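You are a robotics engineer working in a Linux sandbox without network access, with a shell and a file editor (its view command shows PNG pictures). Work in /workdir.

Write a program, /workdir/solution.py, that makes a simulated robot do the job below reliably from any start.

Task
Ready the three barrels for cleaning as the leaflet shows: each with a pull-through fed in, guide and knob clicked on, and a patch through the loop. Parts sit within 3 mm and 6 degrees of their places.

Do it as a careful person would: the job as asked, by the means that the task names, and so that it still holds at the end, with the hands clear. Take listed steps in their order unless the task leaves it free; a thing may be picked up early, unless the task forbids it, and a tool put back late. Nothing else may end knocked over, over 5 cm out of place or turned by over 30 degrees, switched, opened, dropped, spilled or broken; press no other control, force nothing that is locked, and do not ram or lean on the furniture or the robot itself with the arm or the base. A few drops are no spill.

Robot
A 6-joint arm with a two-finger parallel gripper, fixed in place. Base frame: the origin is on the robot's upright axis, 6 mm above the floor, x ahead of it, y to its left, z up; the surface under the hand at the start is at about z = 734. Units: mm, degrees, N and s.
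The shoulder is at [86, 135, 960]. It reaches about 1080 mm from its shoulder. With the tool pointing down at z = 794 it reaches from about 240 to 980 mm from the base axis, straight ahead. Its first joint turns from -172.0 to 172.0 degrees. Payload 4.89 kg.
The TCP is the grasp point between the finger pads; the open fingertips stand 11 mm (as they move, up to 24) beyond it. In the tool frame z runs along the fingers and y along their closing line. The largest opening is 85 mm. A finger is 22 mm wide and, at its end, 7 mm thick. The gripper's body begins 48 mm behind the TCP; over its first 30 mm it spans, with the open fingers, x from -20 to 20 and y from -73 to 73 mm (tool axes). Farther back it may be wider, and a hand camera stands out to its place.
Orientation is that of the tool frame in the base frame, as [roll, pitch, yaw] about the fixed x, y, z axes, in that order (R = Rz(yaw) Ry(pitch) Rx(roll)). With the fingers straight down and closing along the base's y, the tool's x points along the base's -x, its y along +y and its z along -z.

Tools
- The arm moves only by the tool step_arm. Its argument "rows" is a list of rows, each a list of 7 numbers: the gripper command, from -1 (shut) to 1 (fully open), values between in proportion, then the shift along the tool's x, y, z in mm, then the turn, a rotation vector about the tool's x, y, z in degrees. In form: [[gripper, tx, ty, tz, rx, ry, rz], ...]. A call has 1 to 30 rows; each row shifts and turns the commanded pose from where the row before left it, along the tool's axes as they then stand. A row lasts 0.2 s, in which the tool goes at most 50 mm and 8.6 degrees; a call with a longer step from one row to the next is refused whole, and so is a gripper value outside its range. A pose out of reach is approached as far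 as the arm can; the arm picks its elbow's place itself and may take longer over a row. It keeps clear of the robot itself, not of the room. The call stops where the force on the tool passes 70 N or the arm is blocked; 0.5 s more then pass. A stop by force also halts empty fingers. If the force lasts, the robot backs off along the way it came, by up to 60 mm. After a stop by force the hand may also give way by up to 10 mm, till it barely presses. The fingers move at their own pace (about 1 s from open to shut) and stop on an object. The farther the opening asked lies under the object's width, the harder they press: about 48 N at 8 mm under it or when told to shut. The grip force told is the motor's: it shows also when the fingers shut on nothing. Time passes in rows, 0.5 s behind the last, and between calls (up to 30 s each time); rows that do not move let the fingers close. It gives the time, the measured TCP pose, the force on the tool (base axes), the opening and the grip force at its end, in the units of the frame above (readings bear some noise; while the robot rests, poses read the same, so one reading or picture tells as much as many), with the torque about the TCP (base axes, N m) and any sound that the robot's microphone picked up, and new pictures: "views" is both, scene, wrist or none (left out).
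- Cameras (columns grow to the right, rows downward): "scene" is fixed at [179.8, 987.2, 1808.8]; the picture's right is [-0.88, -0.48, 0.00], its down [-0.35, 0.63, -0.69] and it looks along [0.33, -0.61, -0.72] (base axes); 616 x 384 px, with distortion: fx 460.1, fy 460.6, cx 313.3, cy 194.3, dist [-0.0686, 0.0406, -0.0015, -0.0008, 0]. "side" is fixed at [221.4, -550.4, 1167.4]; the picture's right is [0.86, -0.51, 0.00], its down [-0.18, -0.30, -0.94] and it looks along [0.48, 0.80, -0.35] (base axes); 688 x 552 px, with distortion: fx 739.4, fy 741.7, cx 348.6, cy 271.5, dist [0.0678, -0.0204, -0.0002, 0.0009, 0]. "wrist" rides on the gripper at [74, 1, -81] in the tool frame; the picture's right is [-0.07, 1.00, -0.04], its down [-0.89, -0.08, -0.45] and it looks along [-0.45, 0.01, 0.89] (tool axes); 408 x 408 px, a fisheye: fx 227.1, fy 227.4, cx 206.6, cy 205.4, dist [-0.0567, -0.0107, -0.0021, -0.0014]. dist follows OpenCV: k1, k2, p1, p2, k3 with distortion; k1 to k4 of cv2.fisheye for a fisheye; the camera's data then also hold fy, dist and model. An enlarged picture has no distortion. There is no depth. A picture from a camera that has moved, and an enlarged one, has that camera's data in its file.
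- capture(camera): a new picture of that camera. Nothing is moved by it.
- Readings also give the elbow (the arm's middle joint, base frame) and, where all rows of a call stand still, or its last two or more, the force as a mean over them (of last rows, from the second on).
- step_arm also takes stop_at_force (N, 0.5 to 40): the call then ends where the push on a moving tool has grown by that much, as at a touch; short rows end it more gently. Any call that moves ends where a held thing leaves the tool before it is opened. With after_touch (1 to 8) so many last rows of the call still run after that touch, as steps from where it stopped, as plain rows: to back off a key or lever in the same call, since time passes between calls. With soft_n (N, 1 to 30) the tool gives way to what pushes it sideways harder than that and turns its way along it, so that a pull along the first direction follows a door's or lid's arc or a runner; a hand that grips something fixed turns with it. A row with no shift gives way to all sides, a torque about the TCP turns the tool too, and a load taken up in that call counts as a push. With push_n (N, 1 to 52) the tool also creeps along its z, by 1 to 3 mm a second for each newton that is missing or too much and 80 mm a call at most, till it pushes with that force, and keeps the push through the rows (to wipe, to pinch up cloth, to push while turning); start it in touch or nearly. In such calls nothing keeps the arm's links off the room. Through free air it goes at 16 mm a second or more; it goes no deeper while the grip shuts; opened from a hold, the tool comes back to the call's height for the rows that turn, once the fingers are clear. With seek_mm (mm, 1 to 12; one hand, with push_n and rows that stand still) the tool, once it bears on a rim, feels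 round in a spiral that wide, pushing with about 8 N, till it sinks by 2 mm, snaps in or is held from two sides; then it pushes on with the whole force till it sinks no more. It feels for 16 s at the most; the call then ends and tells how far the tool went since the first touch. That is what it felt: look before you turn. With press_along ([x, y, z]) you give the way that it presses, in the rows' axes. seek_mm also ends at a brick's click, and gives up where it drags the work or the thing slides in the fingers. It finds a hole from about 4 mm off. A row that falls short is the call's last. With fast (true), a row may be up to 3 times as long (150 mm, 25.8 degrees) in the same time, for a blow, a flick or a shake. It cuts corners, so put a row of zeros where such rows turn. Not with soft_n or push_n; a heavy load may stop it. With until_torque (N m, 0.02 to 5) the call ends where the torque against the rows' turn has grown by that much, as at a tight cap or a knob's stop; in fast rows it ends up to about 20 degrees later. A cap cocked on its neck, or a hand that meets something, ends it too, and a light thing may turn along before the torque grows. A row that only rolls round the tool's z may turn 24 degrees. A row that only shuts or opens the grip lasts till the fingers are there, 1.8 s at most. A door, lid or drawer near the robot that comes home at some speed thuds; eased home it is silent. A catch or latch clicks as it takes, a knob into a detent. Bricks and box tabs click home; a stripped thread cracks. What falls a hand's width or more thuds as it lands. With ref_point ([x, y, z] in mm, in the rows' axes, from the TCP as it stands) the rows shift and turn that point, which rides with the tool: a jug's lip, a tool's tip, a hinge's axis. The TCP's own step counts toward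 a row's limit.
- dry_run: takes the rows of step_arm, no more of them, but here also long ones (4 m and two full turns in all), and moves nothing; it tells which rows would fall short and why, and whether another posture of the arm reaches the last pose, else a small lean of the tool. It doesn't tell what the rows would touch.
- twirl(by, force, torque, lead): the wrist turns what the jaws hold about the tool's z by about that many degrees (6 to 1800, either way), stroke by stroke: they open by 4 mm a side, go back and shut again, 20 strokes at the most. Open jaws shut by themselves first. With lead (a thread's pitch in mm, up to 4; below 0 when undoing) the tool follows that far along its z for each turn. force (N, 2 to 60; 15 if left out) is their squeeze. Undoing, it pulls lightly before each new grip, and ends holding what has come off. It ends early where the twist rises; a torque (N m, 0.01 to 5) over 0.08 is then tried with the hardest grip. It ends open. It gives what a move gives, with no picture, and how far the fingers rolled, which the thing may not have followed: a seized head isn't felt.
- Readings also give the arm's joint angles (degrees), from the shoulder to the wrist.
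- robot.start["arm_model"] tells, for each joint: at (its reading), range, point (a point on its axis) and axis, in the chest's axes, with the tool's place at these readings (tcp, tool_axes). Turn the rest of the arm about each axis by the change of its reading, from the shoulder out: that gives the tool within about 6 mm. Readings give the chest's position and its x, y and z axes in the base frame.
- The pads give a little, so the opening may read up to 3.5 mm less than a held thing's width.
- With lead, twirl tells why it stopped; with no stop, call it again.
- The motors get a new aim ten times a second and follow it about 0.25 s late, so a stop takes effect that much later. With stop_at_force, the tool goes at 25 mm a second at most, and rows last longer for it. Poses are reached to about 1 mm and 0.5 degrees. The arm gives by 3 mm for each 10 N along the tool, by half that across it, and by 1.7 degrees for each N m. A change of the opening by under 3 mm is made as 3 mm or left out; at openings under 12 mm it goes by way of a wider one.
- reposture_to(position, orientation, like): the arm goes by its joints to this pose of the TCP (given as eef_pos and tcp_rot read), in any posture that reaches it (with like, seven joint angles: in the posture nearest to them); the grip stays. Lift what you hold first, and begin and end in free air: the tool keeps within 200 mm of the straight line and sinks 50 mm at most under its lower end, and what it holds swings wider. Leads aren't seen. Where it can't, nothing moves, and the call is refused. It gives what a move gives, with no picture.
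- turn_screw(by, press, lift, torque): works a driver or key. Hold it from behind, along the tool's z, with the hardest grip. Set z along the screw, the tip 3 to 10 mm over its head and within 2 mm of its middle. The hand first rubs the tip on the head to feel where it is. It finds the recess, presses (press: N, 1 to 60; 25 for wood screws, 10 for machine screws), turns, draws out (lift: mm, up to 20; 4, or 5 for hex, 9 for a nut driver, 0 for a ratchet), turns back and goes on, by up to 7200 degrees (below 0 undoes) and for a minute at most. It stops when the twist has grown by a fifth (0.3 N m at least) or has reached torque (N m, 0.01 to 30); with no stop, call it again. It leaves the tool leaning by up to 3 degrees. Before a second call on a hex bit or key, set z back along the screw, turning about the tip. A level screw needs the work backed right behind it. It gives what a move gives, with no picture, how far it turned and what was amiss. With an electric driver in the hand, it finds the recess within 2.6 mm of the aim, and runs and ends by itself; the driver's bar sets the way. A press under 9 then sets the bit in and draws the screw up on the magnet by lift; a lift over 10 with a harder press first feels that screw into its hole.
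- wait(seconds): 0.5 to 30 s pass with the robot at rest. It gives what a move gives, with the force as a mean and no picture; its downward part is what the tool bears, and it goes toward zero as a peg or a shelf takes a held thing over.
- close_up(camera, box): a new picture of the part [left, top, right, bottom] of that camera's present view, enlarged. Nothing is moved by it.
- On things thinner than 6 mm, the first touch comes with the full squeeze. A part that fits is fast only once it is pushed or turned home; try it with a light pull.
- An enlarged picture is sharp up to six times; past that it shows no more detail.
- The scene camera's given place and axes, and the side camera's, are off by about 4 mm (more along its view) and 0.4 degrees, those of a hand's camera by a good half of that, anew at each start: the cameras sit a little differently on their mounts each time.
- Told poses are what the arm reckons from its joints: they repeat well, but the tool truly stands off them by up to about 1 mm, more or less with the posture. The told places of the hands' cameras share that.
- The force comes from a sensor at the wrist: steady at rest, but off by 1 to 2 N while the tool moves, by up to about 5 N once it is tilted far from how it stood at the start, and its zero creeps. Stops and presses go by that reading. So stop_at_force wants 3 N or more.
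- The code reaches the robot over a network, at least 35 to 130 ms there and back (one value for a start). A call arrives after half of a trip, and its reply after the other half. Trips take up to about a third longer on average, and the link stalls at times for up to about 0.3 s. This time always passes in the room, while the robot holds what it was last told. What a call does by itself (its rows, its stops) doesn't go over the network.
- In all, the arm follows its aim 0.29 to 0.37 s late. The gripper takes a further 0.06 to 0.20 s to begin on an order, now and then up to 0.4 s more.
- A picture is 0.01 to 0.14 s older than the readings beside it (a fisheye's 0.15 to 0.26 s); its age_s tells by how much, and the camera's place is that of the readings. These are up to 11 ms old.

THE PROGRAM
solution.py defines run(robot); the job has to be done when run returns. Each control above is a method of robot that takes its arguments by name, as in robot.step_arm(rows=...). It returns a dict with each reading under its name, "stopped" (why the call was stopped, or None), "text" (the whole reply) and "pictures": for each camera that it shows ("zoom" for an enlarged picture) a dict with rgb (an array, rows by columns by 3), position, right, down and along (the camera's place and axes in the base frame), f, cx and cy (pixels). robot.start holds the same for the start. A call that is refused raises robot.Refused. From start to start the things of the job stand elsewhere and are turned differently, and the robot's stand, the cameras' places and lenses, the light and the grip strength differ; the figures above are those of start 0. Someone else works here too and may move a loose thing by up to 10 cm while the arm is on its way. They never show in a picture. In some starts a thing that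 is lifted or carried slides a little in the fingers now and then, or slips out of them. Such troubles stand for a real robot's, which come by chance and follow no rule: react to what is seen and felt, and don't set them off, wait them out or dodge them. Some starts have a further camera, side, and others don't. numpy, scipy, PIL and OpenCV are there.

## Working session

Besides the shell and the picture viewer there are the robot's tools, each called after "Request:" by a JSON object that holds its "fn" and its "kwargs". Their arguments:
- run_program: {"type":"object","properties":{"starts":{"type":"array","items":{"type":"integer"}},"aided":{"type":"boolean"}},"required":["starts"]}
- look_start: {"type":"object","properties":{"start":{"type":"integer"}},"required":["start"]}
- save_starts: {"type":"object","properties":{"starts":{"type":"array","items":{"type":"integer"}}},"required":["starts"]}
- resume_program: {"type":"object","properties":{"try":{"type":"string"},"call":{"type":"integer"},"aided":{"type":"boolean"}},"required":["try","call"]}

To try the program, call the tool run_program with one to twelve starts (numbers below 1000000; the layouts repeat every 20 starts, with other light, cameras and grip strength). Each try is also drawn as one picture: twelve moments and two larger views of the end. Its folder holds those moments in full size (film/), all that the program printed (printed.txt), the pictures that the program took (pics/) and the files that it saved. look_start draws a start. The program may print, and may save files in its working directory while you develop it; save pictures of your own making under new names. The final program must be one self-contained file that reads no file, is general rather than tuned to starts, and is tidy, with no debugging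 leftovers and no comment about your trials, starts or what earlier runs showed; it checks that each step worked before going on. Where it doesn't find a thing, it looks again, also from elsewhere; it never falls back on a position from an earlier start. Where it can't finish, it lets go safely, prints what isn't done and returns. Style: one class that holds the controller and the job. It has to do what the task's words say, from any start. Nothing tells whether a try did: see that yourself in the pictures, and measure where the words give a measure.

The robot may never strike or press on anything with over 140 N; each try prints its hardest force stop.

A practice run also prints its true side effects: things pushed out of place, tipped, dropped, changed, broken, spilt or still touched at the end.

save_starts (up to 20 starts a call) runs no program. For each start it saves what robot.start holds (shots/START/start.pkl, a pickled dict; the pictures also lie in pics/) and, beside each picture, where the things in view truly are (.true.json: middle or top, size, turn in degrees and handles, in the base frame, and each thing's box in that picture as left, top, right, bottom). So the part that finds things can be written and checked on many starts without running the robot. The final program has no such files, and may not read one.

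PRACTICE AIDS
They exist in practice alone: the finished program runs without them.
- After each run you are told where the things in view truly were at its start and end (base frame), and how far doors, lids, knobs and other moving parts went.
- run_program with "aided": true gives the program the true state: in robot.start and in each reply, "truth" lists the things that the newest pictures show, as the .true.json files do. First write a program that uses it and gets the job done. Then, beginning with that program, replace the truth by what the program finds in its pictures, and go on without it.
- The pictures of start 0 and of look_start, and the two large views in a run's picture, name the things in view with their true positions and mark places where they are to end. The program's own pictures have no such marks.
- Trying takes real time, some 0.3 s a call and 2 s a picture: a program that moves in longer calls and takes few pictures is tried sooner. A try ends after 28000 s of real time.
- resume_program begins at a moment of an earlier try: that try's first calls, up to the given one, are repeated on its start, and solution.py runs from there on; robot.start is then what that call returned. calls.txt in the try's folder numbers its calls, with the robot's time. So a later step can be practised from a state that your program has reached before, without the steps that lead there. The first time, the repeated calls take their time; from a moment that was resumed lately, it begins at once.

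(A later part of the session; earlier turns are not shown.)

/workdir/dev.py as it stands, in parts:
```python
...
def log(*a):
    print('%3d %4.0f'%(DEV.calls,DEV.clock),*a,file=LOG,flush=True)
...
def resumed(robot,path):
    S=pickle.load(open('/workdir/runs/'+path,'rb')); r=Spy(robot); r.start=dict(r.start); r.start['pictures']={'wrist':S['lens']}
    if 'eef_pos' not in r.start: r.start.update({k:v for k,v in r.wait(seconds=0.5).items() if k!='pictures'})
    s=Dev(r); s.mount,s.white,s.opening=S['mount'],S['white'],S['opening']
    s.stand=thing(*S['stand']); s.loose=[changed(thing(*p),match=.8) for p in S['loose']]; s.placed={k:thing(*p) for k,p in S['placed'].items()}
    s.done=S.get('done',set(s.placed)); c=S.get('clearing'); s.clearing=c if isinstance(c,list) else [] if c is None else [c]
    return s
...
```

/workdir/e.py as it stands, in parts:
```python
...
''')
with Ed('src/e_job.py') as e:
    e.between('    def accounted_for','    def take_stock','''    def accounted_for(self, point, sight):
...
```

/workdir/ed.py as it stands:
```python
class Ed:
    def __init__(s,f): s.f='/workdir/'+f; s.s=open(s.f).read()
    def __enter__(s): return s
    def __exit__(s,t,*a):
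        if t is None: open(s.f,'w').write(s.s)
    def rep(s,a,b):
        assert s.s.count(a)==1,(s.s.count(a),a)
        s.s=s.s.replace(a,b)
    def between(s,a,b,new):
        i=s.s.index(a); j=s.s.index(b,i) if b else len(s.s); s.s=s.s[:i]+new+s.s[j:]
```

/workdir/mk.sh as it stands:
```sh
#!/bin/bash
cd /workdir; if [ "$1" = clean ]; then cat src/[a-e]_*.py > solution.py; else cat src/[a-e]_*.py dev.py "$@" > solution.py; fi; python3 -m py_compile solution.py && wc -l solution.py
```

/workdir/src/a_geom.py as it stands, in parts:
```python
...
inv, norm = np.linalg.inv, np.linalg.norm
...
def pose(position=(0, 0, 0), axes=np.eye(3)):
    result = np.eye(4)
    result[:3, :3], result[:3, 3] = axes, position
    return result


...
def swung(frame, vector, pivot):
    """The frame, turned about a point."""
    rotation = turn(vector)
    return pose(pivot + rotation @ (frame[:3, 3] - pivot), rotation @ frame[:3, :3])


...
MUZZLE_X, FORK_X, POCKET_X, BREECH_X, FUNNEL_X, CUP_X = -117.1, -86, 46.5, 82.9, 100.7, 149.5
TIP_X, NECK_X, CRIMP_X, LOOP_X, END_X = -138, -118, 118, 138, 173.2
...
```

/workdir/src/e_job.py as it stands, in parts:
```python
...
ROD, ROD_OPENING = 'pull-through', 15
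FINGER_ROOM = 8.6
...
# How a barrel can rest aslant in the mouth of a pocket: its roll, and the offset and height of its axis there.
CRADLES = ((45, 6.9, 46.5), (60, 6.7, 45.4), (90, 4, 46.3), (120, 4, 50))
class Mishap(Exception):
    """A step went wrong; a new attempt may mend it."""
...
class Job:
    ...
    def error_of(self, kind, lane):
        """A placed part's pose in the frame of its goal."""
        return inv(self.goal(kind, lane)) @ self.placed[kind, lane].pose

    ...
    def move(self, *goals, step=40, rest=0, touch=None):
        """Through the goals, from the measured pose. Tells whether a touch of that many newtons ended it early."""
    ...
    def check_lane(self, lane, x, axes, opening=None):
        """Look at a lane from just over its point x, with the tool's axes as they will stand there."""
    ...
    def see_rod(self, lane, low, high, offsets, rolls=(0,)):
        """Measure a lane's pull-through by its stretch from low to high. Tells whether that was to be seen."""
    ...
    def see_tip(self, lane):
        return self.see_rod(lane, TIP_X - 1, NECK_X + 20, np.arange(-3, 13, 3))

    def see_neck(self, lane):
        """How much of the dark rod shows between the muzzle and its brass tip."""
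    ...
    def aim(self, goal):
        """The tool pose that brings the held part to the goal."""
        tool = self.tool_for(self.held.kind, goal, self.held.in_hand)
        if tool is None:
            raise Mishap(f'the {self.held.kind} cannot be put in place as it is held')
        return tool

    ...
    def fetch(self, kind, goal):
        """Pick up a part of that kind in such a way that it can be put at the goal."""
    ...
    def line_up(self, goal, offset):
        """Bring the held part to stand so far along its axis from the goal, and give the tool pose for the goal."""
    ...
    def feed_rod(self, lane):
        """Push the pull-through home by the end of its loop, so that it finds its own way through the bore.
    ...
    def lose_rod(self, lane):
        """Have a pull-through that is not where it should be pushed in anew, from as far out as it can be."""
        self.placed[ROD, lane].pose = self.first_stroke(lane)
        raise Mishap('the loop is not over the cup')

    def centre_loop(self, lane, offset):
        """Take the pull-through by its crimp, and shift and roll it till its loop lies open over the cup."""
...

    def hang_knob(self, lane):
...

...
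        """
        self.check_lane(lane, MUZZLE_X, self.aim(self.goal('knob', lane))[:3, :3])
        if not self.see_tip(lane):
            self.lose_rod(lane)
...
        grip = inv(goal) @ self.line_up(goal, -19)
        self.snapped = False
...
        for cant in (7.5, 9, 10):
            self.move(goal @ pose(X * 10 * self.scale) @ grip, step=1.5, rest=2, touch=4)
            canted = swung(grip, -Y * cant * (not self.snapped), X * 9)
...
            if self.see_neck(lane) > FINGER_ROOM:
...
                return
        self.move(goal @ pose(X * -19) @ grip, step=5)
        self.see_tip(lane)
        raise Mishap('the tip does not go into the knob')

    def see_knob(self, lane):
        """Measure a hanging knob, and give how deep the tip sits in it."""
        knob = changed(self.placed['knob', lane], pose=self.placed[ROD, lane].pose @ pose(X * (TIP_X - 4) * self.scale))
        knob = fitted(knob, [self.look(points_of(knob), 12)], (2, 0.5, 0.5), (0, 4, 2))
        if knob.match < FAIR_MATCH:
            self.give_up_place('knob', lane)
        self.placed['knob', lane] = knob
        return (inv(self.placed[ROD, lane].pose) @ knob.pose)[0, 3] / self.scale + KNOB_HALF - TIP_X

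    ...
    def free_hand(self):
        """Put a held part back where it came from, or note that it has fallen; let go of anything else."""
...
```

```bash
cd /workdir && cat > e1.py <<'E'
from ed import Ed
with Ed('src/e_job.py') as e:
    e.between('    def hang_knob(self, lane):','    def see_knob(','''    def hang_knob(self, lane):
        """Push the knob over the tip, weaving so that the tip meets the middle of the hole on the way.

        The pull-through gives way to the push, so the knob is then canted to draw it out again.
        """
        self.check_lane(lane, MUZZLE_X, self.aim(self.goal('knob', lane))[:3, :3])
        if not self.see_tip(lane):
            self.lose_rod(lane)
        along, aside, _ = self.error_of(ROD, lane)[:3, 3]
        goal = self.goal('knob', lane) @ pose(Y * aside) @ BIAS
        grip = inv(goal) @ self.line_up(goal, -19)
        self.snapped = False
        self.move(*(goal @ pose(X * along + point) @ grip for point in WEAVE), step=1, touch=4)
        for cant in (7.5, 9, 10):
            self.move(goal @ pose(X * 10 * self.scale) @ grip, step=1.5, rest=2, touch=4)
            canted = swung(grip, -Y * cant * (not self.snapped), X * 9)
            self.move(*(goal @ pose((x, 0, -0.4)) @ canted for x in (9 * self.scale, -2)), step=1.5, rest=3)
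            if self.see_neck(lane) > FINGER_ROOM:
                self.dbg = goal, grip
                return
        self.move(goal @ pose(X * -19) @ grip, step=5)
        self.see_tip(lane)
        raise Mishap('the tip does not go into the knob')

''')
    e.rep("FINGER_ROOM = 8.6\n","FINGER_ROOM = 8.6\nWEAVE = ((-11, 0.2, -1.4), (-3, 0.2, 1.7), (4, -0.4, -1.2))\n")
E
python3 e1.py; cat > x.py <<'E'
def main(robot):
    global BIAS
    s=resumed(robot,'035_start40/state547.pkl'); lane=0
    for y,z in [(0,0),(0,1.2),(0,.6),(0,1.7),(0,-.5),(.5,.6),(-.5,.6),(0,0),(0,1.2),(.9,.6),(-.9,.6)]:
        BIAS=pose((0,y,z))
        try:
            if not s.held: s.fetch('knob',s.goal('knob',lane))
            s.hang_knob(lane); log('PROBE ok',y,z); goal,grip=s.dbg
            s.move(goal@pose((-2,-y,.6-z))@grip,goal@pose((-19,-y,.6-z))@grip,step=2,rest=2)
            s.see_rod(lane, TIP_X - 1, NECK_X + 20, np.arange(-12, 5, 2)); log('PROBE left at',s.error_of(ROD,lane)[0,3])
            if s.error_of(ROD,lane)[0,3]<-3: s.move(goal@pose((-35,0,0))@grip,step=3); s.free_hand(); s.centre_loop(lane,0)
        except Mishap as m:
            log('PROBE FAIL',y,z,m); s.free_hand(); s.feed_rod(lane)
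E
./mk.sh x.py
```

```text
1577 solution.py
```

Request:
{"fn": "resume_program", "kwargs": {"try": "035_start40", "call": 547, "aided": true}}

```text
start 40: the program ran to its end; ended at 884 s after 53 calls; force stops 0; side effects: none; picture: runs/044_start40/film.png
truly, at the start (base frame, mm): cleaning stand middle [753.0, 162.0, 758.0], turned -103.0 degrees; pistol barrel middle [667.0, 471.0, 757.0], turned -86.0 degrees; pull-through middle [557.0, 161.0, 757.0], turned 1.0 degrees; rolled patch middle [569.0, -37.0, 768.0], turned -85.0 degrees; pistol barrel middle [710.0, 472.0, 757.0], turned -92.0 degrees; pull-through middle [585.0, 161.0, 757.0], turned -179.0 degrees; rolled patch middle [588.0, -94.0, 768.0], turned 24.0 degrees; pistol barrel middle [772.0, 492.0, 757.0], turned -84.0 degrees; pull-through middle [616.0, 162.0, 757.0], turned 1.0 degrees; rolled patch middle [611.0, -144.0, 768.0], turned 24.0 degrees; bore guide middle [657.0, -105.0, 753.0], turned -81.0 degrees; pull knob middle [578.0, 480.0, 754.0], turned 124.0 degrees; bore guide middle [707.0, -97.0, 753.0], turned -81.0 degrees; pull knob middle [569.0, 423.0, 754.0], turned 170.0 degrees; bore guide middle [757.0, -89.0, 753.0], turned -81.0 degrees; pull knob middle [561.0, 366.0, 754.0], turned 170.0 degrees
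truly, at the end (base frame, mm): cleaning stand middle [737.0, 165.0, 758.0], turned -97.0 degrees; pistol barrel middle [790.0, 176.0, 774.0], turned -97.0 degrees; pull-through middle [787.0, 151.0, 777.0], turned -6.0 degrees; rolled patch middle [569.0, -37.0, 768.0], turned -85.0 degrees; pistol barrel middle [739.0, 182.0, 774.0], turned -96.0 degrees; pull-through middle [739.0, 180.0, 778.0], turned 172.0 degrees; rolled patch middle [588.0, -94.0, 768.0], turned 24.0 degrees; pistol barrel middle [688.0, 188.0, 774.0], turned -96.0 degrees; pull-through middle [684.0, 164.0, 777.0], turned 173.0 degrees; rolled patch middle [666.0, 491.0, 768.0], turned 21.0 degrees; bore guide middle [778.0, 77.0, 779.0], turned 180.0 degrees; pull knob middle [578.0, 480.0, 754.0], turned 167.0 degrees; bore guide middle [727.0, 82.0, 779.0], turned -27.0 degrees; pull knob middle [570.0, 423.0, 754.0], turned 152.0 degrees; bore guide middle [677.0, 89.0, 779.0], turned -69.0 degrees; pull knob middle [805.0, 304.0, 777.0], turned 147.0 degrees
EXC Mishap('the fingers met something on their way')
calls 53 pics 18 real 115 cpu 9
```

```bash
cd /workdir && grep "PROBE\|Error\|MISH\| neck\|snap" runs/044_start40/log.txt | cut -c1-75
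```

```text
 24  826  neck 9.9 err [-0.4 -0.9 -3.8] knob [-0.9  1.3 -1.5] [-2 -2 -1  0 
 24  826 PROBE ok 0 0
 26  830 PROBE left at -11.587348132416707
 47  876 PROBE FAIL 0 0 the fingers met something on their way
    log('PROBE FAIL',y,z,m); s.free_hand(); s.feed_rod(lane)
```

```bash
cd /workdir && sed -n '8,40p' runs/044_start40/log.txt | cut -c1-150; sed -n '/^25 /,$p' runs/044_start40/moves.txt | cut -c1-125
```

```text
 24  826  neck 9.9 err [-0.4 -0.9 -3.8] knob [-0.9  1.3 -1.5] [-2 -2 -1  0  0  0  5 10 11 11 12 10 13 13 15 14] d007_neck
 24  826 PROBE ok 0 0
 26  830  tip True 0.68 [-11.6   0.2   0. ] roll -0 err [-0.6 -5.4 -2.7] knob [-19.5   0.2  -0.4] d008_rod
 26  830 PROBE left at -11.587348132416707
 32  845    STOP stopped in row 7: the force on the tool changed by as much a of 9 [0.6, -0.2, 0.4]
 37  855  lane False 0.34 0.32 0.24 [0. 0. 0.] [0. 0. 0.] barrel [-0.1  0.5] d009_lane
 43  866  lane True 0.60 0.39 0.39 0.00 [0.3 0.4 0. ] [ 0.  0. -0.] barrel [-0.1  0.5] d010_lane
 44  866  loop False 0.37 [-11.6   0.2   0. ] roll -0 err [ -0.8 -11.2  -1.7]  d011_rod
 45  866  loop True 0.74 [-23.   -0.1   0. ] roll 21 err [ 0.3  0.2 -1.8]  d012_rod
 46  874    STOP stopped in row 10: the force on the tool changed by as much  of 10 [0.1, -0.3, 0.9]
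 47  876 PROBE FAIL 0 0 the fingers met something on their way
 50  878  lane True 0.62 0.39 0.38 0.00 [-0.  -0.2  0. ] [0.  0.  0.1] barrel [-0.1  0.5] d013_lane
 51  878  loop True 0.64 [-22.8   0.3   0.3] roll 23 err [ 0.5  0.  -1.5]  d014_rod
 52  883    STOP stopped in row 10: the force on the tool changed by as much  of 10 [0.4, -0.7, 1.7]
 53  884 Traceback (most recent call last):
  File "solution.py", line 1575, in main
    if s.error_of(ROD,lane)[0,3]<-3: s.move(goal@pose((-35,0,0))@grip,step=3); s.free_hand(); s.centre_loop(lane,0)
                                                                                              ~~~~~~~~~~~~~^^^^^^^^
  File "solution.py", line 1277, in centre_loop
    self.descend(goal @ pose(X * error[0, 3]) @ upright)
    ~~~~~~~~~~~~^^^^^^^^^^^^^^^^^^^^^^^^^^^^^^^^^^^^^^^^
  File "solution.py", line 751, in descend
    raise Mishap('the fingers met something on their way')
<run_path>.Mishap: the fingers met something on their way

During handling of the above exception, another exception occurred:

Traceback (most recent call last):
  File "solution.py", line 1562, in run
    try: main(robot)
         ~~~~^^^^^^^
  File "solution.py", line 1577, in main
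    log('PROBE FAIL',y,z,m); s.free_hand(); s.feed_rod(lane)
25 [790.9, 324.6, 792.8] [179.9, -0.9, -103.5] F [0.28, -0.42, 0.3] M [0.08, 0.05, 0.02] w 21.6 35.5 13 
27 [795.1, 340.0, 793.4] [179.9, -0.9, -103.5] F [0.6, -0.5, 0.0] M [0.04, 0.07, 0.02] w 21.6 35.4 6 
28 [795.1, 340.0, 793.4] [179.9, -0.9, -103.5] F [0.5, -0.41, -0.29] M [0.05, 0.08, 0.01] w 21.6 35.7 3 
29 [794.8, 340.1, 841.9] [179.8, -0.9, -103.5] F [0.6, -0.3, -0.9] M [0.02, 0.09, 0.0] w 21.6 35.8 2 
30 [570.3, 422.4, 841.8] [179.9, -0.2, 81.1] F [0.65, -0.25, -0.03] M [0.02, 0.1, 0.01] w 21.6 35.4 25 
31 [569.7, 422.8, 779.5] [179.9, -0.2, 81.1] F [0.9, -0.4, 0.2] M [0.04, 0.12, 0.02] w 21.6 36.0 8 6
32 [570.2, 422.8, 771.3] [179.7, -0.5, 80.7] F [0.6, -0.2, 0.4] M [0.02, 0.06, 0.02] w 21.6 35.4 9 5
33 [570.2, 422.8, 771.3] [179.7, -0.5, 80.7] F [0.54, -0.11, 0.06] M [0.01, 0.06, 0.02] w 34.0 0.0 3 
34 [569.7, 422.3, 801.3] [179.7, -0.5, 80.7] F [0.4, 0.0, -0.6] M [-0.01, 0.06, 0.0] w 34.0 0.0 2 
35 [569.3, 422.3, 835.8] [179.7, -0.5, 80.7] F [0.9, -0.3, -0.5] M [0.03, 0.12, 0.0] w 34.0 0.1 2 
36 [733.6, 76.3, 862.4] [179.9, -0.7, -103.0] F [0.51, -0.2, 0.08] M [-0.02, 0.07, 0.02] w 15.2 0.1 28 
38 [808.5, 284.6, 1073.2] [179.9, 0.2, -180.0] F [0.26, -0.11, 0.18] M [0.02, 0.03, 0.02] w 85.1 0.1 15 
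40 [754.5, 38.5, 1073.0] [180.0, 0.0, -179.9] F [0.38, -0.62, -0.31] M [-0.01, 0.09, 0.02] w 85.1 0.1 9 
42 [731.1, 75.4, 862.9] [179.9, -0.5, -102.8] F [0.76, -0.18, 0.02] M [-0.03, 0.11, 0.03] w 15.2 0.0 15 
46 [727.2, 75.3, 809.7] [179.9, -0.5, -97.1] F [0.1, -0.3, 0.9] M [0.05, 0.07, 0.02] w 15.2 0.2 10 8
47 [726.0, 76.1, 839.0] [-179.9, -0.1, -96.6] F [0.8, -0.1, -0.7] M [-0.01, 0.11, 0.01] w 15.2 0.1 3 
48 [725.7, 75.9, 839.5] [-179.8, -0.1, -96.6] F [0.7, -0.14, -0.39] M [-0.01, 0.07, 0.01] w 15.2 0.1 3 
49 [727.3, 75.9, 862.5] [-179.9, -0.9, -97.1] F [0.34, -0.13, -0.34] M [0.0, 0.1, 0.02] w 15.2 0.1 3 
52 [726.7, 75.1, 809.9] [179.9, -0.5, -96.7] F [0.4, -0.7, 1.7] M [-0.02, 0.07, 0.01] w 15.2 0.1 10 8
53 [726.3, 75.2, 839.1] [179.9, -0.5, -96.6] F [0.7, -0.1, -0.3] M [0.0, 0.09, 0.0] w 15.2 0.1 3 
```

```bash
cd /workdir && cat > e1.py <<'E'
from ed import Ed
with Ed('src/e_job.py') as e:
    e.between("        goal = self.goal('knob', lane) @ pose(Y * aside) @ BIAS",'    def see_knob(','''        goal = self.goal('knob', lane) @ pose(Y * aside)
        grip = inv(goal) @ self.line_up(goal, -19)
        self.snapped = False
        self.move(*(goal @ pose(X * along + point) @ grip for point in WEAVE), step=1, touch=4)
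        for cant in (7.5, 9, 10):
            self.move(goal @ pose(X * 10 * self.scale) @ grip, step=1.5, rest=2, touch=4)
            canted = swung(grip, -Y * cant * (not self.snapped), X * 9)
            self.move(*(goal @ pose((x, 0, -0.4)) @ canted for x in (9 * self.scale, -2)), step=1.5, rest=3)
            if self.see_neck(lane) > FINGER_ROOM - 2:
                return
            if cant > 8:
                self.move(goal @ pose(X * -14) @ grip, step=3, rest=2)
                if self.see_neck(lane) < FINGER_ROOM:
                    break
        self.move(goal @ pose(X * -25) @ grip, step=5)
        self.see_tip(lane)
        raise Mishap('the tip does not go into the knob')

''')
E
python3 e1.py; ./mk.sh
```

```text
1567 solution.py
```

Request:
{"fn": "run_program", "kwargs": {"starts": [50,51,52,53,54,55,56,57,58,59], "aided": true}}

```text
start 50: the program ran to its end; ended at 1096 s after 715 calls; force stops 0; side effects: none; picture: runs/045_start50/film.png
truly, at the start (base frame, mm): cleaning stand middle [834.0, 283.0, 766.0], turned -78.0 degrees; pistol barrel middle [732.0, 543.0, 765.0], turned -71.0 degrees; pull-through middle [661.0, 241.0, 765.0], turned -163.0 degrees; rolled patch middle [701.0, -14.0, 775.0], turned 15.0 degrees; pistol barrel middle [778.0, 560.0, 765.0], turned -71.0 degrees; pull-through middle [689.0, 250.0, 765.0], turned 17.0 degrees; rolled patch middle [721.0, -51.0, 775.0], turned 141.0 degrees; pistol barrel middle [824.0, 576.0, 765.0], turned -71.0 degrees; pull-through middle [716.0, 258.0, 765.0], turned 17.0 degrees; rolled patch middle [722.0, -84.0, 775.0], turned 119.0 degrees; bore guide middle [874.0, 22.0, 762.0], turned -97.0 degrees; pull knob middle [650.0, 651.0, 762.0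], turned -19.0 degrees; bore guide middle [927.0, 16.0, 762.0], turned -97.0 degrees; pull knob middle [631.0, 594.0, 762.0], turned -19.0 degrees; bore guide middle [980.0, 10.0, 762.0], turned -97.0 degrees; pull knob middle [612.0, 537.0, 762.0], turned -19.0 degrees
truly, at the end (base frame, mm): cleaning stand middle [834.0, 283.0, 766.0], turned -78.0 degrees; pistol barrel middle [877.0, 309.0, 781.0], turned -77.0 degrees; pull-through middle [883.0, 286.0, 784.0], turned -168.0 degrees; rolled patch middle [911.0, 161.0, 786.0], turned 14.0 degrees; pistol barrel middle [830.0, 299.0, 781.0], turned -78.0 degrees; pull-through middle [836.0, 276.0, 784.0], turned 13.0 degrees; rolled patch middle [864.0, 150.0, 786.0], turned 138.0 degrees; pistol barrel middle [783.0, 289.0, 781.0], turned -78.0 degrees; pull-through middle [789.0, 264.0, 784.0], turned 13.0 degrees; rolled patch middle [816.0, 140.0, 786.0], turned 116.0 degrees; bore guide middle [898.0, 217.0, 786.0], turned -30.0 degrees; pull knob middle [758.0, 405.0, 784.0], turned 152.0 degrees; bore guide middle [850.0, 207.0, 786.0], turned -20.0 degrees; pull knob middle [805.0, 417.0, 784.0], turned 32.0 degrees; bore guide middle [804.0, 197.0, 786.0], turned -122.0 degrees; pull knob middle [851.0, 426.0, 784.0], turned 31.0 degrees
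calls 715 pics 259 real 1087 cpu 81

start 51: the program ran to its end; ended at 1283 s after 852 calls; force stops 0; side effects: none; picture: runs/045_start51/film.png
truly, at the start (base frame, mm): cleaning stand middle [806.0, 86.0, 759.0], turned -87.0 degrees; pistol barrel middle [780.0, 438.0, 758.0], turned -95.0 degrees; pull-through middle [612.0, 111.0, 759.0], turned -5.0 degrees; rolled patch middle [642.0, -135.0, 769.0], turned 179.0 degrees; pistol barrel middle [831.0, 446.0, 758.0], turned -94.0 degrees; pull-through middle [638.0, 108.0, 759.0], turned 175.0 degrees; rolled patch middle [686.0, -185.0, 769.0], turned -37.0 degrees; pistol barrel middle [879.0, 443.0, 758.0], turned -94.0 degrees; pull-through middle [667.0, 106.0, 759.0], turned -5.0 degrees; rolled patch middle [704.0, -215.0, 769.0], turned -151.0 degrees; bore guide middle [753.0, -171.0, 755.0], turned -121.0 degrees; pull knob middle [655.0, 503.0, 755.0], turned 175.0 degrees; bore guide middle [803.0, -162.0, 755.0], turned -80.0 degrees; pull knob middle [650.0, 453.0, 755.0], turned 173.0 degrees; bore guide middle [852.0, -153.0, 755.0], turned -170.0 degrees; pull knob middle [642.0, 389.0, 755.0], turned 173.0 degrees
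truly, at the end (base frame, mm): cleaning stand middle [806.0, 86.0, 759.0], turned -87.0 degrees; pistol barrel middle [853.0, 105.0, 774.0], turned -87.0 degrees; pull-through middle [854.0, 82.0, 778.0], turned 3.0 degrees; rolled patch middle [862.0, -46.0, 779.0], turned -180.0 degrees; pistol barrel middle [806.0, 101.0, 774.0], turned -87.0 degrees; pull-through middle [807.0, 77.0, 778.0], turned 3.0 degrees; rolled patch middle [814.0, -50.0, 779.0], turned -20.0 degrees; pistol barrel middle [757.0, 99.0, 774.0], turned -87.0 degrees; pull-through middle [758.0, 75.0, 778.0], turned 4.0 degrees; rolled patch middle [766.0, -52.0, 779.0], turned -141.0 degrees; bore guide middle [858.0, 11.0, 779.0], turned -165.0 degrees; pull knob middle [750.0, 219.0, 777.0], turned 131.0 degrees; bore guide middle [811.0, 8.0, 779.0], turned -43.0 degrees; pull knob middle [801.0, 221.0, 777.0], turned 3.0 degrees; bore guide middle [762.0, 5.0, 779.0], turned 2.0 degrees; pull knob middle [847.0, 226.0, 777.0], turned 160.0 degrees
112 stopped in row 2: the held thing left the tool; the commanded pose is now the measured one
816 stopped in row 4: the held thing left the tool; the commanded pose is now the measured one
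calls 852 pics 293 real 1486 cpu 121

start 52: the program ran to its end; ended at 1402 s after 878 calls; force stops 0; side effects: none; picture: runs/045_start52/film.png
truly, at the start (base frame, mm): cleaning stand middle [690.0, 241.0, 770.0], turned -91.0 degrees; pistol barrel middle [618.0, 516.0, 769.0], turned -85.0 degrees; pull-through middle [513.0, 247.0, 769.0], turned -171.0 degrees; rolled patch middle [559.0, -25.0, 780.0], turned 80.0 degrees; pistol barrel middle [667.0, 520.0, 769.0], turned -85.0 degrees; pull-through middle [542.0, 251.0, 769.0], turned 9.0 degrees; rolled patch middle [571.0, -61.0, 780.0], turned -138.0 degrees; pistol barrel middle [716.0, 524.0, 769.0], turned -85.0 degrees; pull-through middle [570.0, 255.0, 769.0], turned 9.0 degrees; rolled patch middle [568.0, -104.0, 780.0], turned -105.0 degrees; bore guide middle [635.0, 34.0, 766.0], turned 73.0 degrees; pull knob middle [480.0, 606.0, 765.0], turned 20.0 degrees; bore guide middle [687.0, 28.0, 766.0], turned 73.0 degrees; pull knob middle [502.0, 547.0, 765.0], turned 20.0 degrees; bore guide middle [739.0, 23.0, 766.0], turned 73.0 degrees; pull knob middle [523.0, 488.0, 765.0], turned 20.0 degrees
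truly, at the end (base frame, mm): cleaning stand middle [690.0, 241.0, 770.0], turned -91.0 degrees; pistol barrel middle [740.0, 257.0, 785.0], turned -91.0 degrees; pull-through middle [740.0, 232.0, 789.0], turned 179.0 degrees; rolled patch middle [737.0, 102.0, 790.0], turned 79.0 degrees; pistol barrel middle [691.0, 257.0, 785.0], turned -91.0 degrees; pull-through middle [691.0, 233.0, 789.0], turned 0.0 degrees; rolled patch middle [689.0, 103.0, 790.0], turned -131.0 degrees; pistol barrel middle [642.0, 258.0, 785.0], turned -91.0 degrees; pull-through middle [641.0, 233.0, 789.0], turned -1.0 degrees; rolled patch middle [639.0, 103.0, 790.0], turned -104.0 degrees; bore guide middle [639.0, 162.0, 790.0], turned -2.0 degrees; pull knob middle [644.0, 380.0, 788.0], turned 14.0 degrees; bore guide middle [689.0, 162.0, 790.0], turned 179.0 degrees; pull knob middle [694.0, 380.0, 788.0], turned 102.0 degrees; bore guide middle [739.0, 161.0, 790.0], turned -120.0 degrees; pull knob middle [742.0, 379.0, 788.0], turned 7.0 degrees
142 the fingers missed the guide
154 the fingers missed the guide
196 stopped in row 3: the held thing left the tool; the commanded pose is now the measured one
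219 the fingers missed the guide
659 the tip does not go into the knob
682 the loop is not over the cup
calls 878 pics 306 real 1564 cpu 108

start 53: the program ran to its end; ended at 1512 s after 740 calls; force stops 0; side effects: none; picture: runs/045_start53/film.png
truly, at the start (base frame, mm): cleaning stand middle [766.0, 328.0, 755.0], turned -80.0 degrees; pistol barrel middle [718.0, 630.0, 754.0], turned -83.0 degrees; pull-through middle [573.0, 312.0, 754.0], turned 0.0 degrees; rolled patch middle [683.0, 30.0, 765.0], turned -69.0 degrees; pistol barrel middle [771.0, 637.0, 754.0], turned -83.0 degrees; pull-through middle [604.0, 311.0, 754.0], turned 0.0 degrees; rolled patch middle [669.0, -32.0, 765.0], turned -46.0 degrees; pistol barrel middle [823.0, 644.0, 754.0], turned -83.0 degrees; pull-through middle [634.0, 311.0, 754.0], turned 180.0 degrees; rolled patch middle [628.0, -72.0, 765.0], turned -16.0 degrees; bore guide middle [778.0, 80.0, 750.0], turned -96.0 degrees; pull knob middle [579.0, 653.0, 749.0], turned -175.0 degrees; bore guide middle [831.0, 75.0, 750.0], turned -96.0 degrees; pull knob middle [585.0, 593.0, 749.0], turned -175.0 degrees; bore guide middle [884.0, 69.0, 750.0], turned -96.0 degrees; pull knob middle [590.0, 532.0, 749.0], turned -175.0 degrees
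truly, at the end (base frame, mm): cleaning stand middle [766.0, 328.0, 755.0], turned -80.0 degrees; pistol barrel middle [816.0, 355.0, 771.0], turned -80.0 degrees; pull-through middle [820.0, 329.0, 775.0], turned -171.0 degrees; rolled patch middle [683.0, 30.0, 765.0], turned -69.0 degrees; pistol barrel middle [763.0, 346.0, 771.0], turned -80.0 degrees; pull-through middle [768.0, 320.0, 775.0], turned 11.0 degrees; rolled patch middle [793.0, 180.0, 777.0], turned -45.0 degrees; pistol barrel middle [823.0, 644.0, 754.0], turned -83.0 degrees; pull-through middle [634.0, 311.0, 754.0], turned 180.0 degrees; rolled patch middle [845.0, 190.0, 777.0], turned -15.0 degrees; bore guide middle [834.0, 254.0, 777.0], turned -115.0 degrees; pull knob middle [740.0, 476.0, 774.0], turned -179.0 degrees; bore guide middle [781.0, 244.0, 777.0], turned -67.0 degrees; pull knob middle [793.0, 485.0, 774.0], turned -170.0 degrees; bore guide middle [886.0, 69.0, 750.0], turned -11.0 degrees; pull knob middle [590.0, 532.0, 749.0], turned -175.0 degrees
231 no barrel is to be seen
371 no barrel is to be seen
Not done: barrel in 1 of the 3 lanes.
Not done: guide in 1 of the 3 lanes.
Not done: pull-through in 1 of the 3 lanes.
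Not done: knob in 1 of the 3 lanes.
Not done: patch in 1 of the 3 lanes.
calls 740 pics 346 real 1988 cpu 610

start 54: the program ran to its end; ended at 1043 s after 708 calls; force stops 0; side effects: none; picture: runs/045_start54/film.png
truly, at the start (base frame, mm): cleaning stand middle [674.0, 282.0, 766.0], turned -82.0 degrees; pistol barrel middle [586.0, 587.0, 765.0], turned -82.0 degrees; pull-through middle [500.0, 258.0, 766.0], turned 7.0 degrees; rolled patch middle [532.0, 4.0, 777.0], turned 78.0 degrees; pistol barrel middle [642.0, 595.0, 765.0], turned -82.0 degrees; pull-through middle [532.0, 262.0, 766.0], turned 7.0 degrees; rolled patch middle [524.0, -49.0, 777.0], turned -56.0 degrees; pistol barrel middle [697.0, 603.0, 765.0], turned -82.0 degrees; pull-through middle [564.0, 266.0, 766.0], turned 7.0 degrees; rolled patch middle [557.0, -99.0, 777.0], turned 24.0 degrees; bore guide middle [675.0, -35.0, 760.0], turned -47.0 degrees; pull knob middle [470.0, 650.0, 761.0], turned -178.0 degrees; bore guide middle [711.0, -1.0, 760.0], turned -47.0 degrees; pull knob middle [472.0, 594.0, 761.0], turned -178.0 degrees; bore guide middle [747.0, 33.0, 760.0], turned -47.0 degrees; pull knob middle [474.0, 539.0, 761.0], turned -178.0 degrees
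truly, at the end (base frame, mm): cleaning stand middle [674.0, 282.0, 766.0], turned -82.0 degrees; pistol barrel middle [727.0, 309.0, 783.0], turned -82.0 degrees; pull-through middle [731.0, 281.0, 787.0], turned 9.0 degrees; rolled patch middle [695.0, 127.0, 789.0], turned 80.0 degrees; pistol barrel middle [670.0, 301.0, 783.0], turned -82.0 degrees; pull-through middle [673.0, 275.0, 787.0], turned 9.0 degrees; rolled patch middle [751.0, 133.0, 789.0], turned -54.0 degrees; pistol barrel middle [615.0, 293.0, 783.0], turned -82.0 degrees; pull-through middle [619.0, 266.0, 787.0], turned 9.0 degrees; rolled patch middle [640.0, 119.0, 789.0], turned 23.0 degrees; bore guide middle [742.0, 201.0, 789.0], turned -26.0 degrees; pull knob middle [596.0, 432.0, 787.0], turned 104.0 degrees; bore guide middle [686.0, 193.0, 789.0], turned -144.0 degrees; pull knob middle [650.0, 440.0, 787.0], turned 17.0 degrees; bore guide middle [630.0, 185.0, 789.0], turned -143.0 degrees; pull knob middle [707.0, 447.0, 787.0], turned 91.0 degrees
361 the pull-through does not go into the bore
calls 708 pics 260 real 1160 cpu 64

start 55: the program ran to its end; ended at 1124 s after 730 calls; force stops 0; side effects: none; picture: runs/045_start55/film.png
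truly, at the start (base frame, mm): cleaning stand middle [733.0, 250.0, 755.0], turned -73.0 degrees; pistol barrel middle [680.0, 595.0, 754.0], turned -117.0 degrees; pull-through middle [518.0, 338.0, 755.0], turned -173.0 degrees; rolled patch middle [584.0, 10.0, 765.0], turned -127.0 degrees; pistol barrel middle [722.0, 573.0, 754.0], turned -117.0 degrees; pull-through middle [545.0, 342.0, 755.0], turned -173.0 degrees; rolled patch middle [618.0, -60.0, 765.0], turned 128.0 degrees; pistol barrel middle [765.0, 551.0, 754.0], turned -117.0 degrees; pull-through middle [573.0, 345.0, 755.0], turned -173.0 degrees; rolled patch middle [650.0, -56.0, 765.0], turned -160.0 degrees; bore guide middle [708.0, 1.0, 751.0], turned 78.0 degrees; pull knob middle [520.0, 646.0, 751.0], turned 16.0 degrees; bore guide middle [759.0, -10.0, 751.0], turned 78.0 degrees; pull knob middle [537.0, 589.0, 751.0], turned 16.0 degrees; bore guide middle [809.0, -21.0, 751.0], turned 78.0 degrees; pull knob middle [553.0, 533.0, 751.0], turned 16.0 degrees
truly, at the end (base frame, mm): cleaning stand middle [733.0, 250.0, 755.0], turned -73.0 degrees; pistol barrel middle [775.0, 279.0, 770.0], turned -73.0 degrees; pull-through middle [782.0, 256.0, 773.0], turned -164.0 degrees; rolled patch middle [818.0, 135.0, 775.0], turned -127.0 degrees; pistol barrel middle [729.0, 264.0, 770.0], turned -73.0 degrees; pull-through middle [735.0, 243.0, 773.0], turned -163.0 degrees; rolled patch middle [773.0, 121.0, 775.0], turned 127.0 degrees; pistol barrel middle [682.0, 250.0, 770.0], turned -73.0 degrees; pull-through middle [688.0, 229.0, 773.0], turned -163.0 degrees; rolled patch middle [726.0, 106.0, 775.0], turned -161.0 degrees; bore guide middle [802.0, 190.0, 775.0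], turned -120.0 degrees; pull knob middle [646.0, 366.0, 773.0], turned 34.0 degrees; bore guide middle [756.0, 175.0, 775.0], turned -78.0 degrees; pull knob middle [693.0, 380.0, 773.0], turned 40.0 degrees; bore guide middle [710.0, 161.0, 775.0], turned -91.0 degrees; pull knob middle [740.0, 393.0, 773.0], turned 29.0 degrees
calls 730 pics 257 real 1237 cpu 80

start 56: the program ran to its end; ended at 1100 s after 678 calls; force stops 0; side effects: none; picture: runs/045_start56/film.png
truly, at the start (base frame, mm): cleaning stand middle [750.0, 248.0, 763.0], turned -86.0 degrees; pistol barrel middle [718.0, 572.0, 762.0], turned -83.0 degrees; pull-through middle [569.0, 277.0, 763.0], turned -176.0 degrees; rolled patch middle [587.0, -8.0, 774.0], turned -180.0 degrees; pistol barrel middle [770.0, 589.0, 762.0], turned -84.0 degrees; pull-through middle [600.0, 279.0, 763.0], turned -176.0 degrees; rolled patch middle [582.0, -48.0, 774.0], turned -81.0 degrees; pistol barrel middle [825.0, 584.0, 762.0], turned -83.0 degrees; pull-through middle [632.0, 281.0, 763.0], turned 4.0 degrees; rolled patch middle [611.0, -131.0, 774.0], turned 82.0 degrees; bore guide middle [751.0, -19.0, 757.0], turned 108.0 degrees; pull knob middle [617.0, 540.0, 759.0], turned -87.0 degrees; bore guide middle [613.0, 590.0, 759.0], turned -176.0 degrees; pull knob middle [610.0, 640.0, 759.0], turned -87.0 degrees; bore guide middle [812.0, 1.0, 757.0], turned 108.0 degrees; pull knob middle [689.0, -38.0, 758.0], turned 107.0 degrees
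truly, at the end (base frame, mm): cleaning stand middle [750.0, 248.0, 763.0], turned -86.0 degrees; pistol barrel middle [802.0, 270.0, 780.0], turned -86.0 degrees; pull-through middle [803.0, 245.0, 783.0], turned -177.0 degrees; rolled patch middle [759.0, 98.0, 785.0], turned 179.0 degrees; pistol barrel middle [748.0, 266.0, 780.0], turned -86.0 degrees; pull-through middle [750.0, 239.0, 783.0], turned -177.0 degrees; rolled patch middle [813.0, 101.0, 785.0], turned -79.0 degrees; pistol barrel middle [695.0, 263.0, 780.0], turned -86.0 degrees; pull-through middle [697.0, 237.0, 783.0], turned 4.0 degrees; rolled patch middle [707.0, 95.0, 785.0], turned 83.0 degrees; bore guide middle [808.0, 166.0, 785.0], turned -9.0 degrees; pull knob middle [793.0, 404.0, 783.0], turned 44.0 degrees; bore guide middle [701.0, 159.0, 785.0], turned -119.0 degrees; pull knob middle [739.0, 399.0, 783.0], turned 35.0 degrees; bore guide middle [755.0, 162.0, 785.0], turned -24.0 degrees; pull knob middle [687.0, 396.0, 783.0], turned 153.0 degrees
calls 678 pics 250 real 1239 cpu 76

start 57: the program ran to its end; ended at 1045 s after 685 calls; force stops 0; side effects: none; picture: runs/045_start57/film.png
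truly, at the start (base frame, mm): cleaning stand middle [717.0, 205.0, 757.0], turned -80.0 degrees; pistol barrel middle [619.0, 511.0, 756.0], turned -83.0 degrees; pull-through middle [521.0, 183.0, 756.0], turned 178.0 degrees; rolled patch middle [544.0, -66.0, 767.0], turned 15.0 degrees; pistol barrel middle [673.0, 518.0, 756.0], turned -83.0 degrees; pull-through middle [553.0, 182.0, 756.0], turned 178.0 degrees; rolled patch middle [555.0, -108.0, 767.0], turned -54.0 degrees; pistol barrel middle [728.0, 524.0, 756.0], turned -83.0 degrees; pull-through middle [586.0, 181.0, 756.0], turned -2.0 degrees; rolled patch middle [544.0, -163.0, 767.0], turned 133.0 degrees; bore guide middle [684.0, -42.0, 751.0], turned -113.0 degrees; pull knob middle [493.0, 538.0, 751.0], turned -168.0 degrees; bore guide middle [731.0, -62.0, 751.0], turned -113.0 degrees; pull knob middle [508.0, 476.0, 751.0], turned 13.0 degrees; bore guide middle [778.0, -82.0, 751.0], turned -113.0 degrees; pull knob middle [521.0, 413.0, 751.0], turned -166.0 degrees
truly, at the end (base frame, mm): cleaning stand middle [717.0, 205.0, 757.0], turned -80.0 degrees; pistol barrel middle [767.0, 233.0, 774.0], turned -80.0 degrees; pull-through middle [772.0, 208.0, 777.0], turned -170.0 degrees; rolled patch middle [799.0, 63.0, 779.0], turned 17.0 degrees; pistol barrel middle [713.0, 223.0, 774.0], turned -79.0 degrees; pull-through middle [718.0, 196.0, 777.0], turned -170.0 degrees; rolled patch middle [744.0, 53.0, 779.0], turned -53.0 degrees; pistol barrel middle [659.0, 212.0, 774.0], turned -79.0 degrees; pull-through middle [664.0, 186.0, 777.0], turned 11.0 degrees; rolled patch middle [691.0, 44.0, 779.0], turned 128.0 degrees; bore guide middle [786.0, 128.0, 779.0], turned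 -142.0 degrees; pull knob middle [688.0, 357.0, 777.0], turned 51.0 degrees; bore guide middle [732.0, 118.0, 779.0], turned -26.0 degrees; pull knob middle [741.0, 368.0, 777.0], turned 12.0 degrees; bore guide middle [679.0, 107.0, 779.0], turned -156.0 degrees; pull knob middle [634.0, 347.0, 777.0], turned 171.0 degrees
calls 685 pics 249 real 1177 cpu 71

start 58: the program ran to its end; ended at 1970 s after 899 calls; force stops 1, the hardest at 70 N; side effects: none; picture: runs/045_start58/film.png
truly, at the start (base frame, mm): cleaning stand middle [784.0, 48.0, 764.0], turned -98.0 degrees; pistol barrel middle [750.0, 395.0, 763.0], turned -88.0 degrees; pull-through middle [604.0, 51.0, 764.0], turned -10.0 degrees; rolled patch middle [567.0, -161.0, 774.0], turned -125.0 degrees; pistol barrel middle [798.0, 397.0, 763.0], turned -88.0 degrees; pull-through middle [631.0, 47.0, 764.0], turned 170.0 degrees; rolled patch middle [586.0, -215.0, 774.0], turned -137.0 degrees; pistol barrel middle [846.0, 399.0, 763.0], turned -88.0 degrees; pull-through middle [658.0, 42.0, 764.0], turned 170.0 degrees; rolled patch middle [564.0, -236.0, 774.0], turned 104.0 degrees; bore guide middle [677.0, 429.0, 759.0], turned 168.0 degrees; pull knob middle [767.0, -229.0, 761.0], turned -96.0 degrees; bore guide middle [666.0, 376.0, 759.0], turned 168.0 degrees; pull knob middle [824.0, -229.0, 761.0], turned -96.0 degrees; bore guide middle [654.0, 323.0, 759.0], turned 168.0 degrees; pull knob middle [881.0, -230.0, 761.0], turned -96.0 degrees
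truly, at the end (base frame, mm): cleaning stand middle [784.0, 48.0, 764.0], turned -98.0 degrees; pistol barrel middle [834.0, 56.0, 779.0], turned -98.0 degrees; pull-through middle [831.0, 33.0, 782.0], turned -8.0 degrees; rolled patch middle [567.0, -161.0, 774.0], turned -125.0 degrees; pistol barrel middle [787.0, 63.0, 779.0], turned -98.0 degrees; pull-through middle [784.0, 40.0, 782.0], turned 171.0 degrees; rolled patch middle [764.0, -86.0, 784.0], turned -150.0 degrees; pistol barrel middle [846.0, 399.0, 763.0], turned -89.0 degrees; pull-through middle [658.0, 42.0, 764.0], turned 170.0 degrees; rolled patch middle [812.0, -92.0, 784.0], turned 107.0 degrees; bore guide middle [678.0, 431.0, 759.0], turned 170.0 degrees; pull knob middle [852.0, 174.0, 782.0], turned 46.0 degrees; bore guide middle [773.0, -30.0, 784.0], turned -68.0 degrees; pull knob middle [805.0, 182.0, 782.0], turned 33.0 degrees; bore guide middle [821.0, -37.0, 784.0], turned -98.0 degrees; pull knob middle [881.0, -230.0, 761.0], turned 95.0 degrees
154 stopped in row 8: the force on the tool passed its limit at 70 N (the readings are from after the stop); the commanded pose is now the measured one
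297 no barrel is to be seen
339 a place is out of reach
476 no barrel is to be seen
569 the pull-through does not go into the bore
Not done: barrel in 1 of the 3 lanes.
Not done: guide in 1 of the 3 lanes.
Not done: pull-through in 1 of the 3 lanes.
Not done: knob in 1 of the 3 lanes.
Not done: patch in 1 of the 3 lanes.
calls 899 pics 426 real 2419 cpu 845

start 59: the program ran to its end; ended at 1602 s after 900 calls; force stops 0; side effects: none; picture: runs/045_start59/film.png
truly, at the start (base frame, mm): cleaning stand middle [824.0, 95.0, 769.0], turned -89.0 degrees; pistol barrel middle [758.0, 457.0, 768.0], turned -86.0 degrees; pull-through middle [604.0, 160.0, 769.0], turned 0.0 degrees; rolled patch middle [702.0, -144.0, 779.0], turned -149.0 degrees; pistol barrel middle [809.0, 461.0, 768.0], turned -86.0 degrees; pull-through middle [634.0, 159.0, 769.0], turned 0.0 degrees; rolled patch middle [668.0, -196.0, 779.0], turned 144.0 degrees; pistol barrel middle [861.0, 465.0, 768.0], turned -86.0 degrees; pull-through middle [663.0, 159.0, 769.0], turned 0.0 degrees; rolled patch middle [684.0, -216.0, 779.0], turned 81.0 degrees; bore guide middle [771.0, -170.0, 765.0], turned 103.0 degrees; pull knob middle [659.0, 516.0, 764.0], turned 8.0 degrees; bore guide middle [819.0, -158.0, 765.0], turned 103.0 degrees; pull knob middle [672.0, 459.0, 764.0], turned 8.0 degrees; bore guide middle [868.0, -147.0, 765.0], turned 103.0 degrees; pull knob middle [685.0, 402.0, 764.0], turned 8.0 degrees
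truly, at the end (base frame, mm): cleaning stand middle [824.0, 95.0, 769.0], turned -89.0 degrees; pistol barrel middle [874.0, 113.0, 785.0], turned -89.0 degrees; pull-through middle [875.0, 88.0, 788.0], turned 1.0 degrees; rolled patch middle [825.0, -49.0, 790.0], turned -149.0 degrees; pistol barrel middle [823.0, 112.0, 785.0], turned -89.0 degrees; pull-through middle [633.0, 159.0, 769.0], turned 0.0 degrees; rolled patch middle [877.0, -49.0, 790.0], turned 144.0 degrees; pistol barrel middle [773.0, 111.0, 785.0], turned -89.0 degrees; pull-through middle [823.0, 86.0, 788.0], turned 1.0 degrees; rolled patch middle [684.0, -216.0, 779.0], turned 81.0 degrees; bore guide middle [876.0, 13.0, 790.0], turned -80.0 degrees; pull knob middle [659.0, 516.0, 764.0], turned -161.0 degrees; bore guide middle [824.0, 13.0, 790.0], turned -64.0 degrees; pull knob middle [821.0, 238.0, 788.0], turned 71.0 degrees; bore guide middle [774.0, 12.0, 790.0], turned -23.0 degrees; pull knob middle [872.0, 240.0, 788.0], turned 113.0 degrees
373 the fingers met something on their way
413 the pull-through has moved
470 the pull-through has moved
491 the pull-through has moved
512 the pull-through has moved
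534 the pull-through has moved
578 the fingers missed the pull-through
602 the fingers met something on their way
624 the pull-through has moved
663 the pull-through has moved
686 the fingers met something on their way
710 the fingers met something on their way
Not done: pull-through in 1 of the 3 lanes.
Not done: knob in 1 of the 3 lanes.
Not done: patch in 1 of the 3 lanes.
calls 900 pics 452 real 1876 cpu 394
```

```bash
cd /workdir && for s in 53 58; do echo "## $s"; grep "stock barrel\|inspect barrel\|MISHAP\|STOP\|=====" runs/045_start$s/log.txt | head -22 | cut -c1-170; done
```

```text
## 53
 25   38 stock barrel [719.4 631.1 756.6] 0.81 [772.1 637.8 756.7] 0.82 [598.7 596.6 758.7] 0.61
 25   38 ===== barrel 52.9
 31   76 inspect barrel [718.5 630.9 756.9] 0.90/2 by [ 0.1 -1.   0.4] [-1.4 -0.1 -0.1] err [ 0.5  0.8 -2.1] d002_ins
 61  111 inspect barrel [816.8 356.  774.3] 0.84/2 by [-0.3  0.9  0.2] [-0.2  0.  -0.4] err [ 0.8 -0.1 -1.7] d008_ins
 61  111 ===== barrel 0
 67  117 inspect barrel [771.5 637.7 757.2] 0.85/2 by [ 0.  -0.6  0.5] [-0.1 -0.1 -0. ] err [ 0.6  0.7 -1.8] d009_ins
 97  154 inspect barrel [763.7 345.5 774.4] 0.88/2 by [ 0.3 -0.6  0.3] [-0.2 -0.1  0. ] err [ 0.7  0.5 -1.6] d015_ins
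 97  154 ===== barrel -52.9
103  161 inspect barrel [596.4 593.8 742.5] -0.40/58 by [  2.7  -2.8 -16.1] [   0.1  -79.3 -159.4] err [-230.6  -50.6  -14.6] d016_ins
105  173 stock barrel [596.9 586.  769. ] 0.73
117  201 inspect barrel [600.  558.  735.6] -0.48/116 by [-30.    4.7 -31.6] [17.7  5.5 -0.2] err [-223.7  -86.3  -23.4] d017_ins
119  212 stock barrel [603.5 588.9 727.3] 0.70
131  241 inspect barrel [588.5 596.  744.8] -0.44/116 by [  8.6 -11.4 -19.5] [   3.7  147.3 -100.3] err [-229.6  -47.6  -10.3] d018_ins
133  252 stock barrel [599.1 595.7 740.5] 0.70
145  280 inspect barrel [595.9 557.5 742.7] -0.47/116 by [38.  -1.4 -5.5] [  -2.6  -13.4 -174.8] err [-231.5  -86.9  -13.6] d019_ins
147  291 stock barrel [676.8 428.3 747.2] 0.74
159  325 inspect barrel [653.4 425.4 742.2] -0.47/116 by [23.3 -0.9  5.8] [-105.8    1.9    1.9] err [-109.7   75.4  -28.4] d020_ins
161  335 stock barrel [641.7 324.7 744.7] 0.78
173  357 inspect barrel [625.  290.  751.4] -0.56/116 by [-34.7 -16.7  -6.8] [   0.4 -129.7 -121.8] err [-143.   -55.   -20.3] d021_ins
175  368 stock barrel [638.7 324.9 755.5] 0.65
187  419 inspect barrel [642.2 293.8 747.2] -0.48/116 by [30.6  9.8  3.8] [   0.2  114.9 -136.1] err [-121.1  -51.3  -28.8] d022_ins
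189  431 stock barrel [638.9 323.6 756.1] 0.71
## 58
 25   38 stock barrel [749.7 395.5 766.8] 0.88 [798.1 397.5 766.5] 0.82 [1023.4  505.6  741.9] 0.76
 25   38 ===== barrel 52.9
 31   73 inspect barrel [749.5 395.8 766.7] 0.82/2 by [-0.4 -0.2 -0.1] [-0.4 -0.   0. ] err [-0.5  0.8 -0.8] d002_ins
 61  110 inspect barrel [834.6  56.7 782.8] 0.86/2 by [0.2 0.7 0.4] [-0.4 -0.   0.1] err [-0.4  0.7 -0.8] d008_ins
 61  110 ===== barrel 0
 67  117 inspect barrel [797.5 397.6 766.9] 0.87/2 by [-0.1 -0.5  0.4] [-1.8 -0.1 -0.3] err [-0.5  0.6 -0.6] d009_ins
 97  154 inspect barrel [787.   63.4 782.8] 0.89/2 by [0.6 0.3 0.4] [-0.3  0.   0. ] err [-0.   0.4 -0.8] d015_ins
 97  154 ===== barrel -52.9
109  180 inspect barrel [989.3 503.6 761.5] -0.46/116 by [-34.   -2.6  19.5] [13.4  1.  -0.4] err [143.3 106.1  -5.8] d016_ins
111  194 stock barrel [1032.9  502.3  752.5] 0.64
123  221 inspect barrel [1017.4  500.7  751.9] -0.48/116 by [15.3  3.   0.5] [-26.5  -1.1   0.3] err [171.7 104.8 -14.5] d017_ins
125  235 stock barrel [1017.9  502.1  752.2] 0.65
137  264 inspect barrel [1001.   502.5  752.4] -0.46/116 by [16.8  0.7  1.5] [-22.3  -1.8  -1.4] err [155.4 106.4 -14.1] d018_ins
139  278 stock barrel [1059.8  498.9  750.1] 0.63
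151  306 inspect barrel [1013.2  499.3  762.5] -0.47/116 by [-47.2   0.2  -9.5] [-175.     1.1    4.7] err [167.3 102.1  -4.6] d019_ins
153  320 stock barrel [1138.1  339.   774.1] 0.68
154  329    STOP stopped in row 8: the force on the tool passed its limit at  of 8 [-0.8, 1.7, -4.4]
154  329 MISHAP stopped in row 8: the force on the tool passed its limit at 70 N (the readings are from after the stop); the commanded pose is now the measured one
155  330 ===== barrel -52.9
171  351 stock barrel [1016.5  505.9  741.9] 0.77
183  381 inspect barrel [995.1 503.  752.1] -0.46/116 by [-21.3  -3.5  10.2] [   1.8   53.6 -171.5] err [149.3 107.  -14.4] d020_ins
185  395 stock barrel [1061.7  498.4  751.6] 0.66
```

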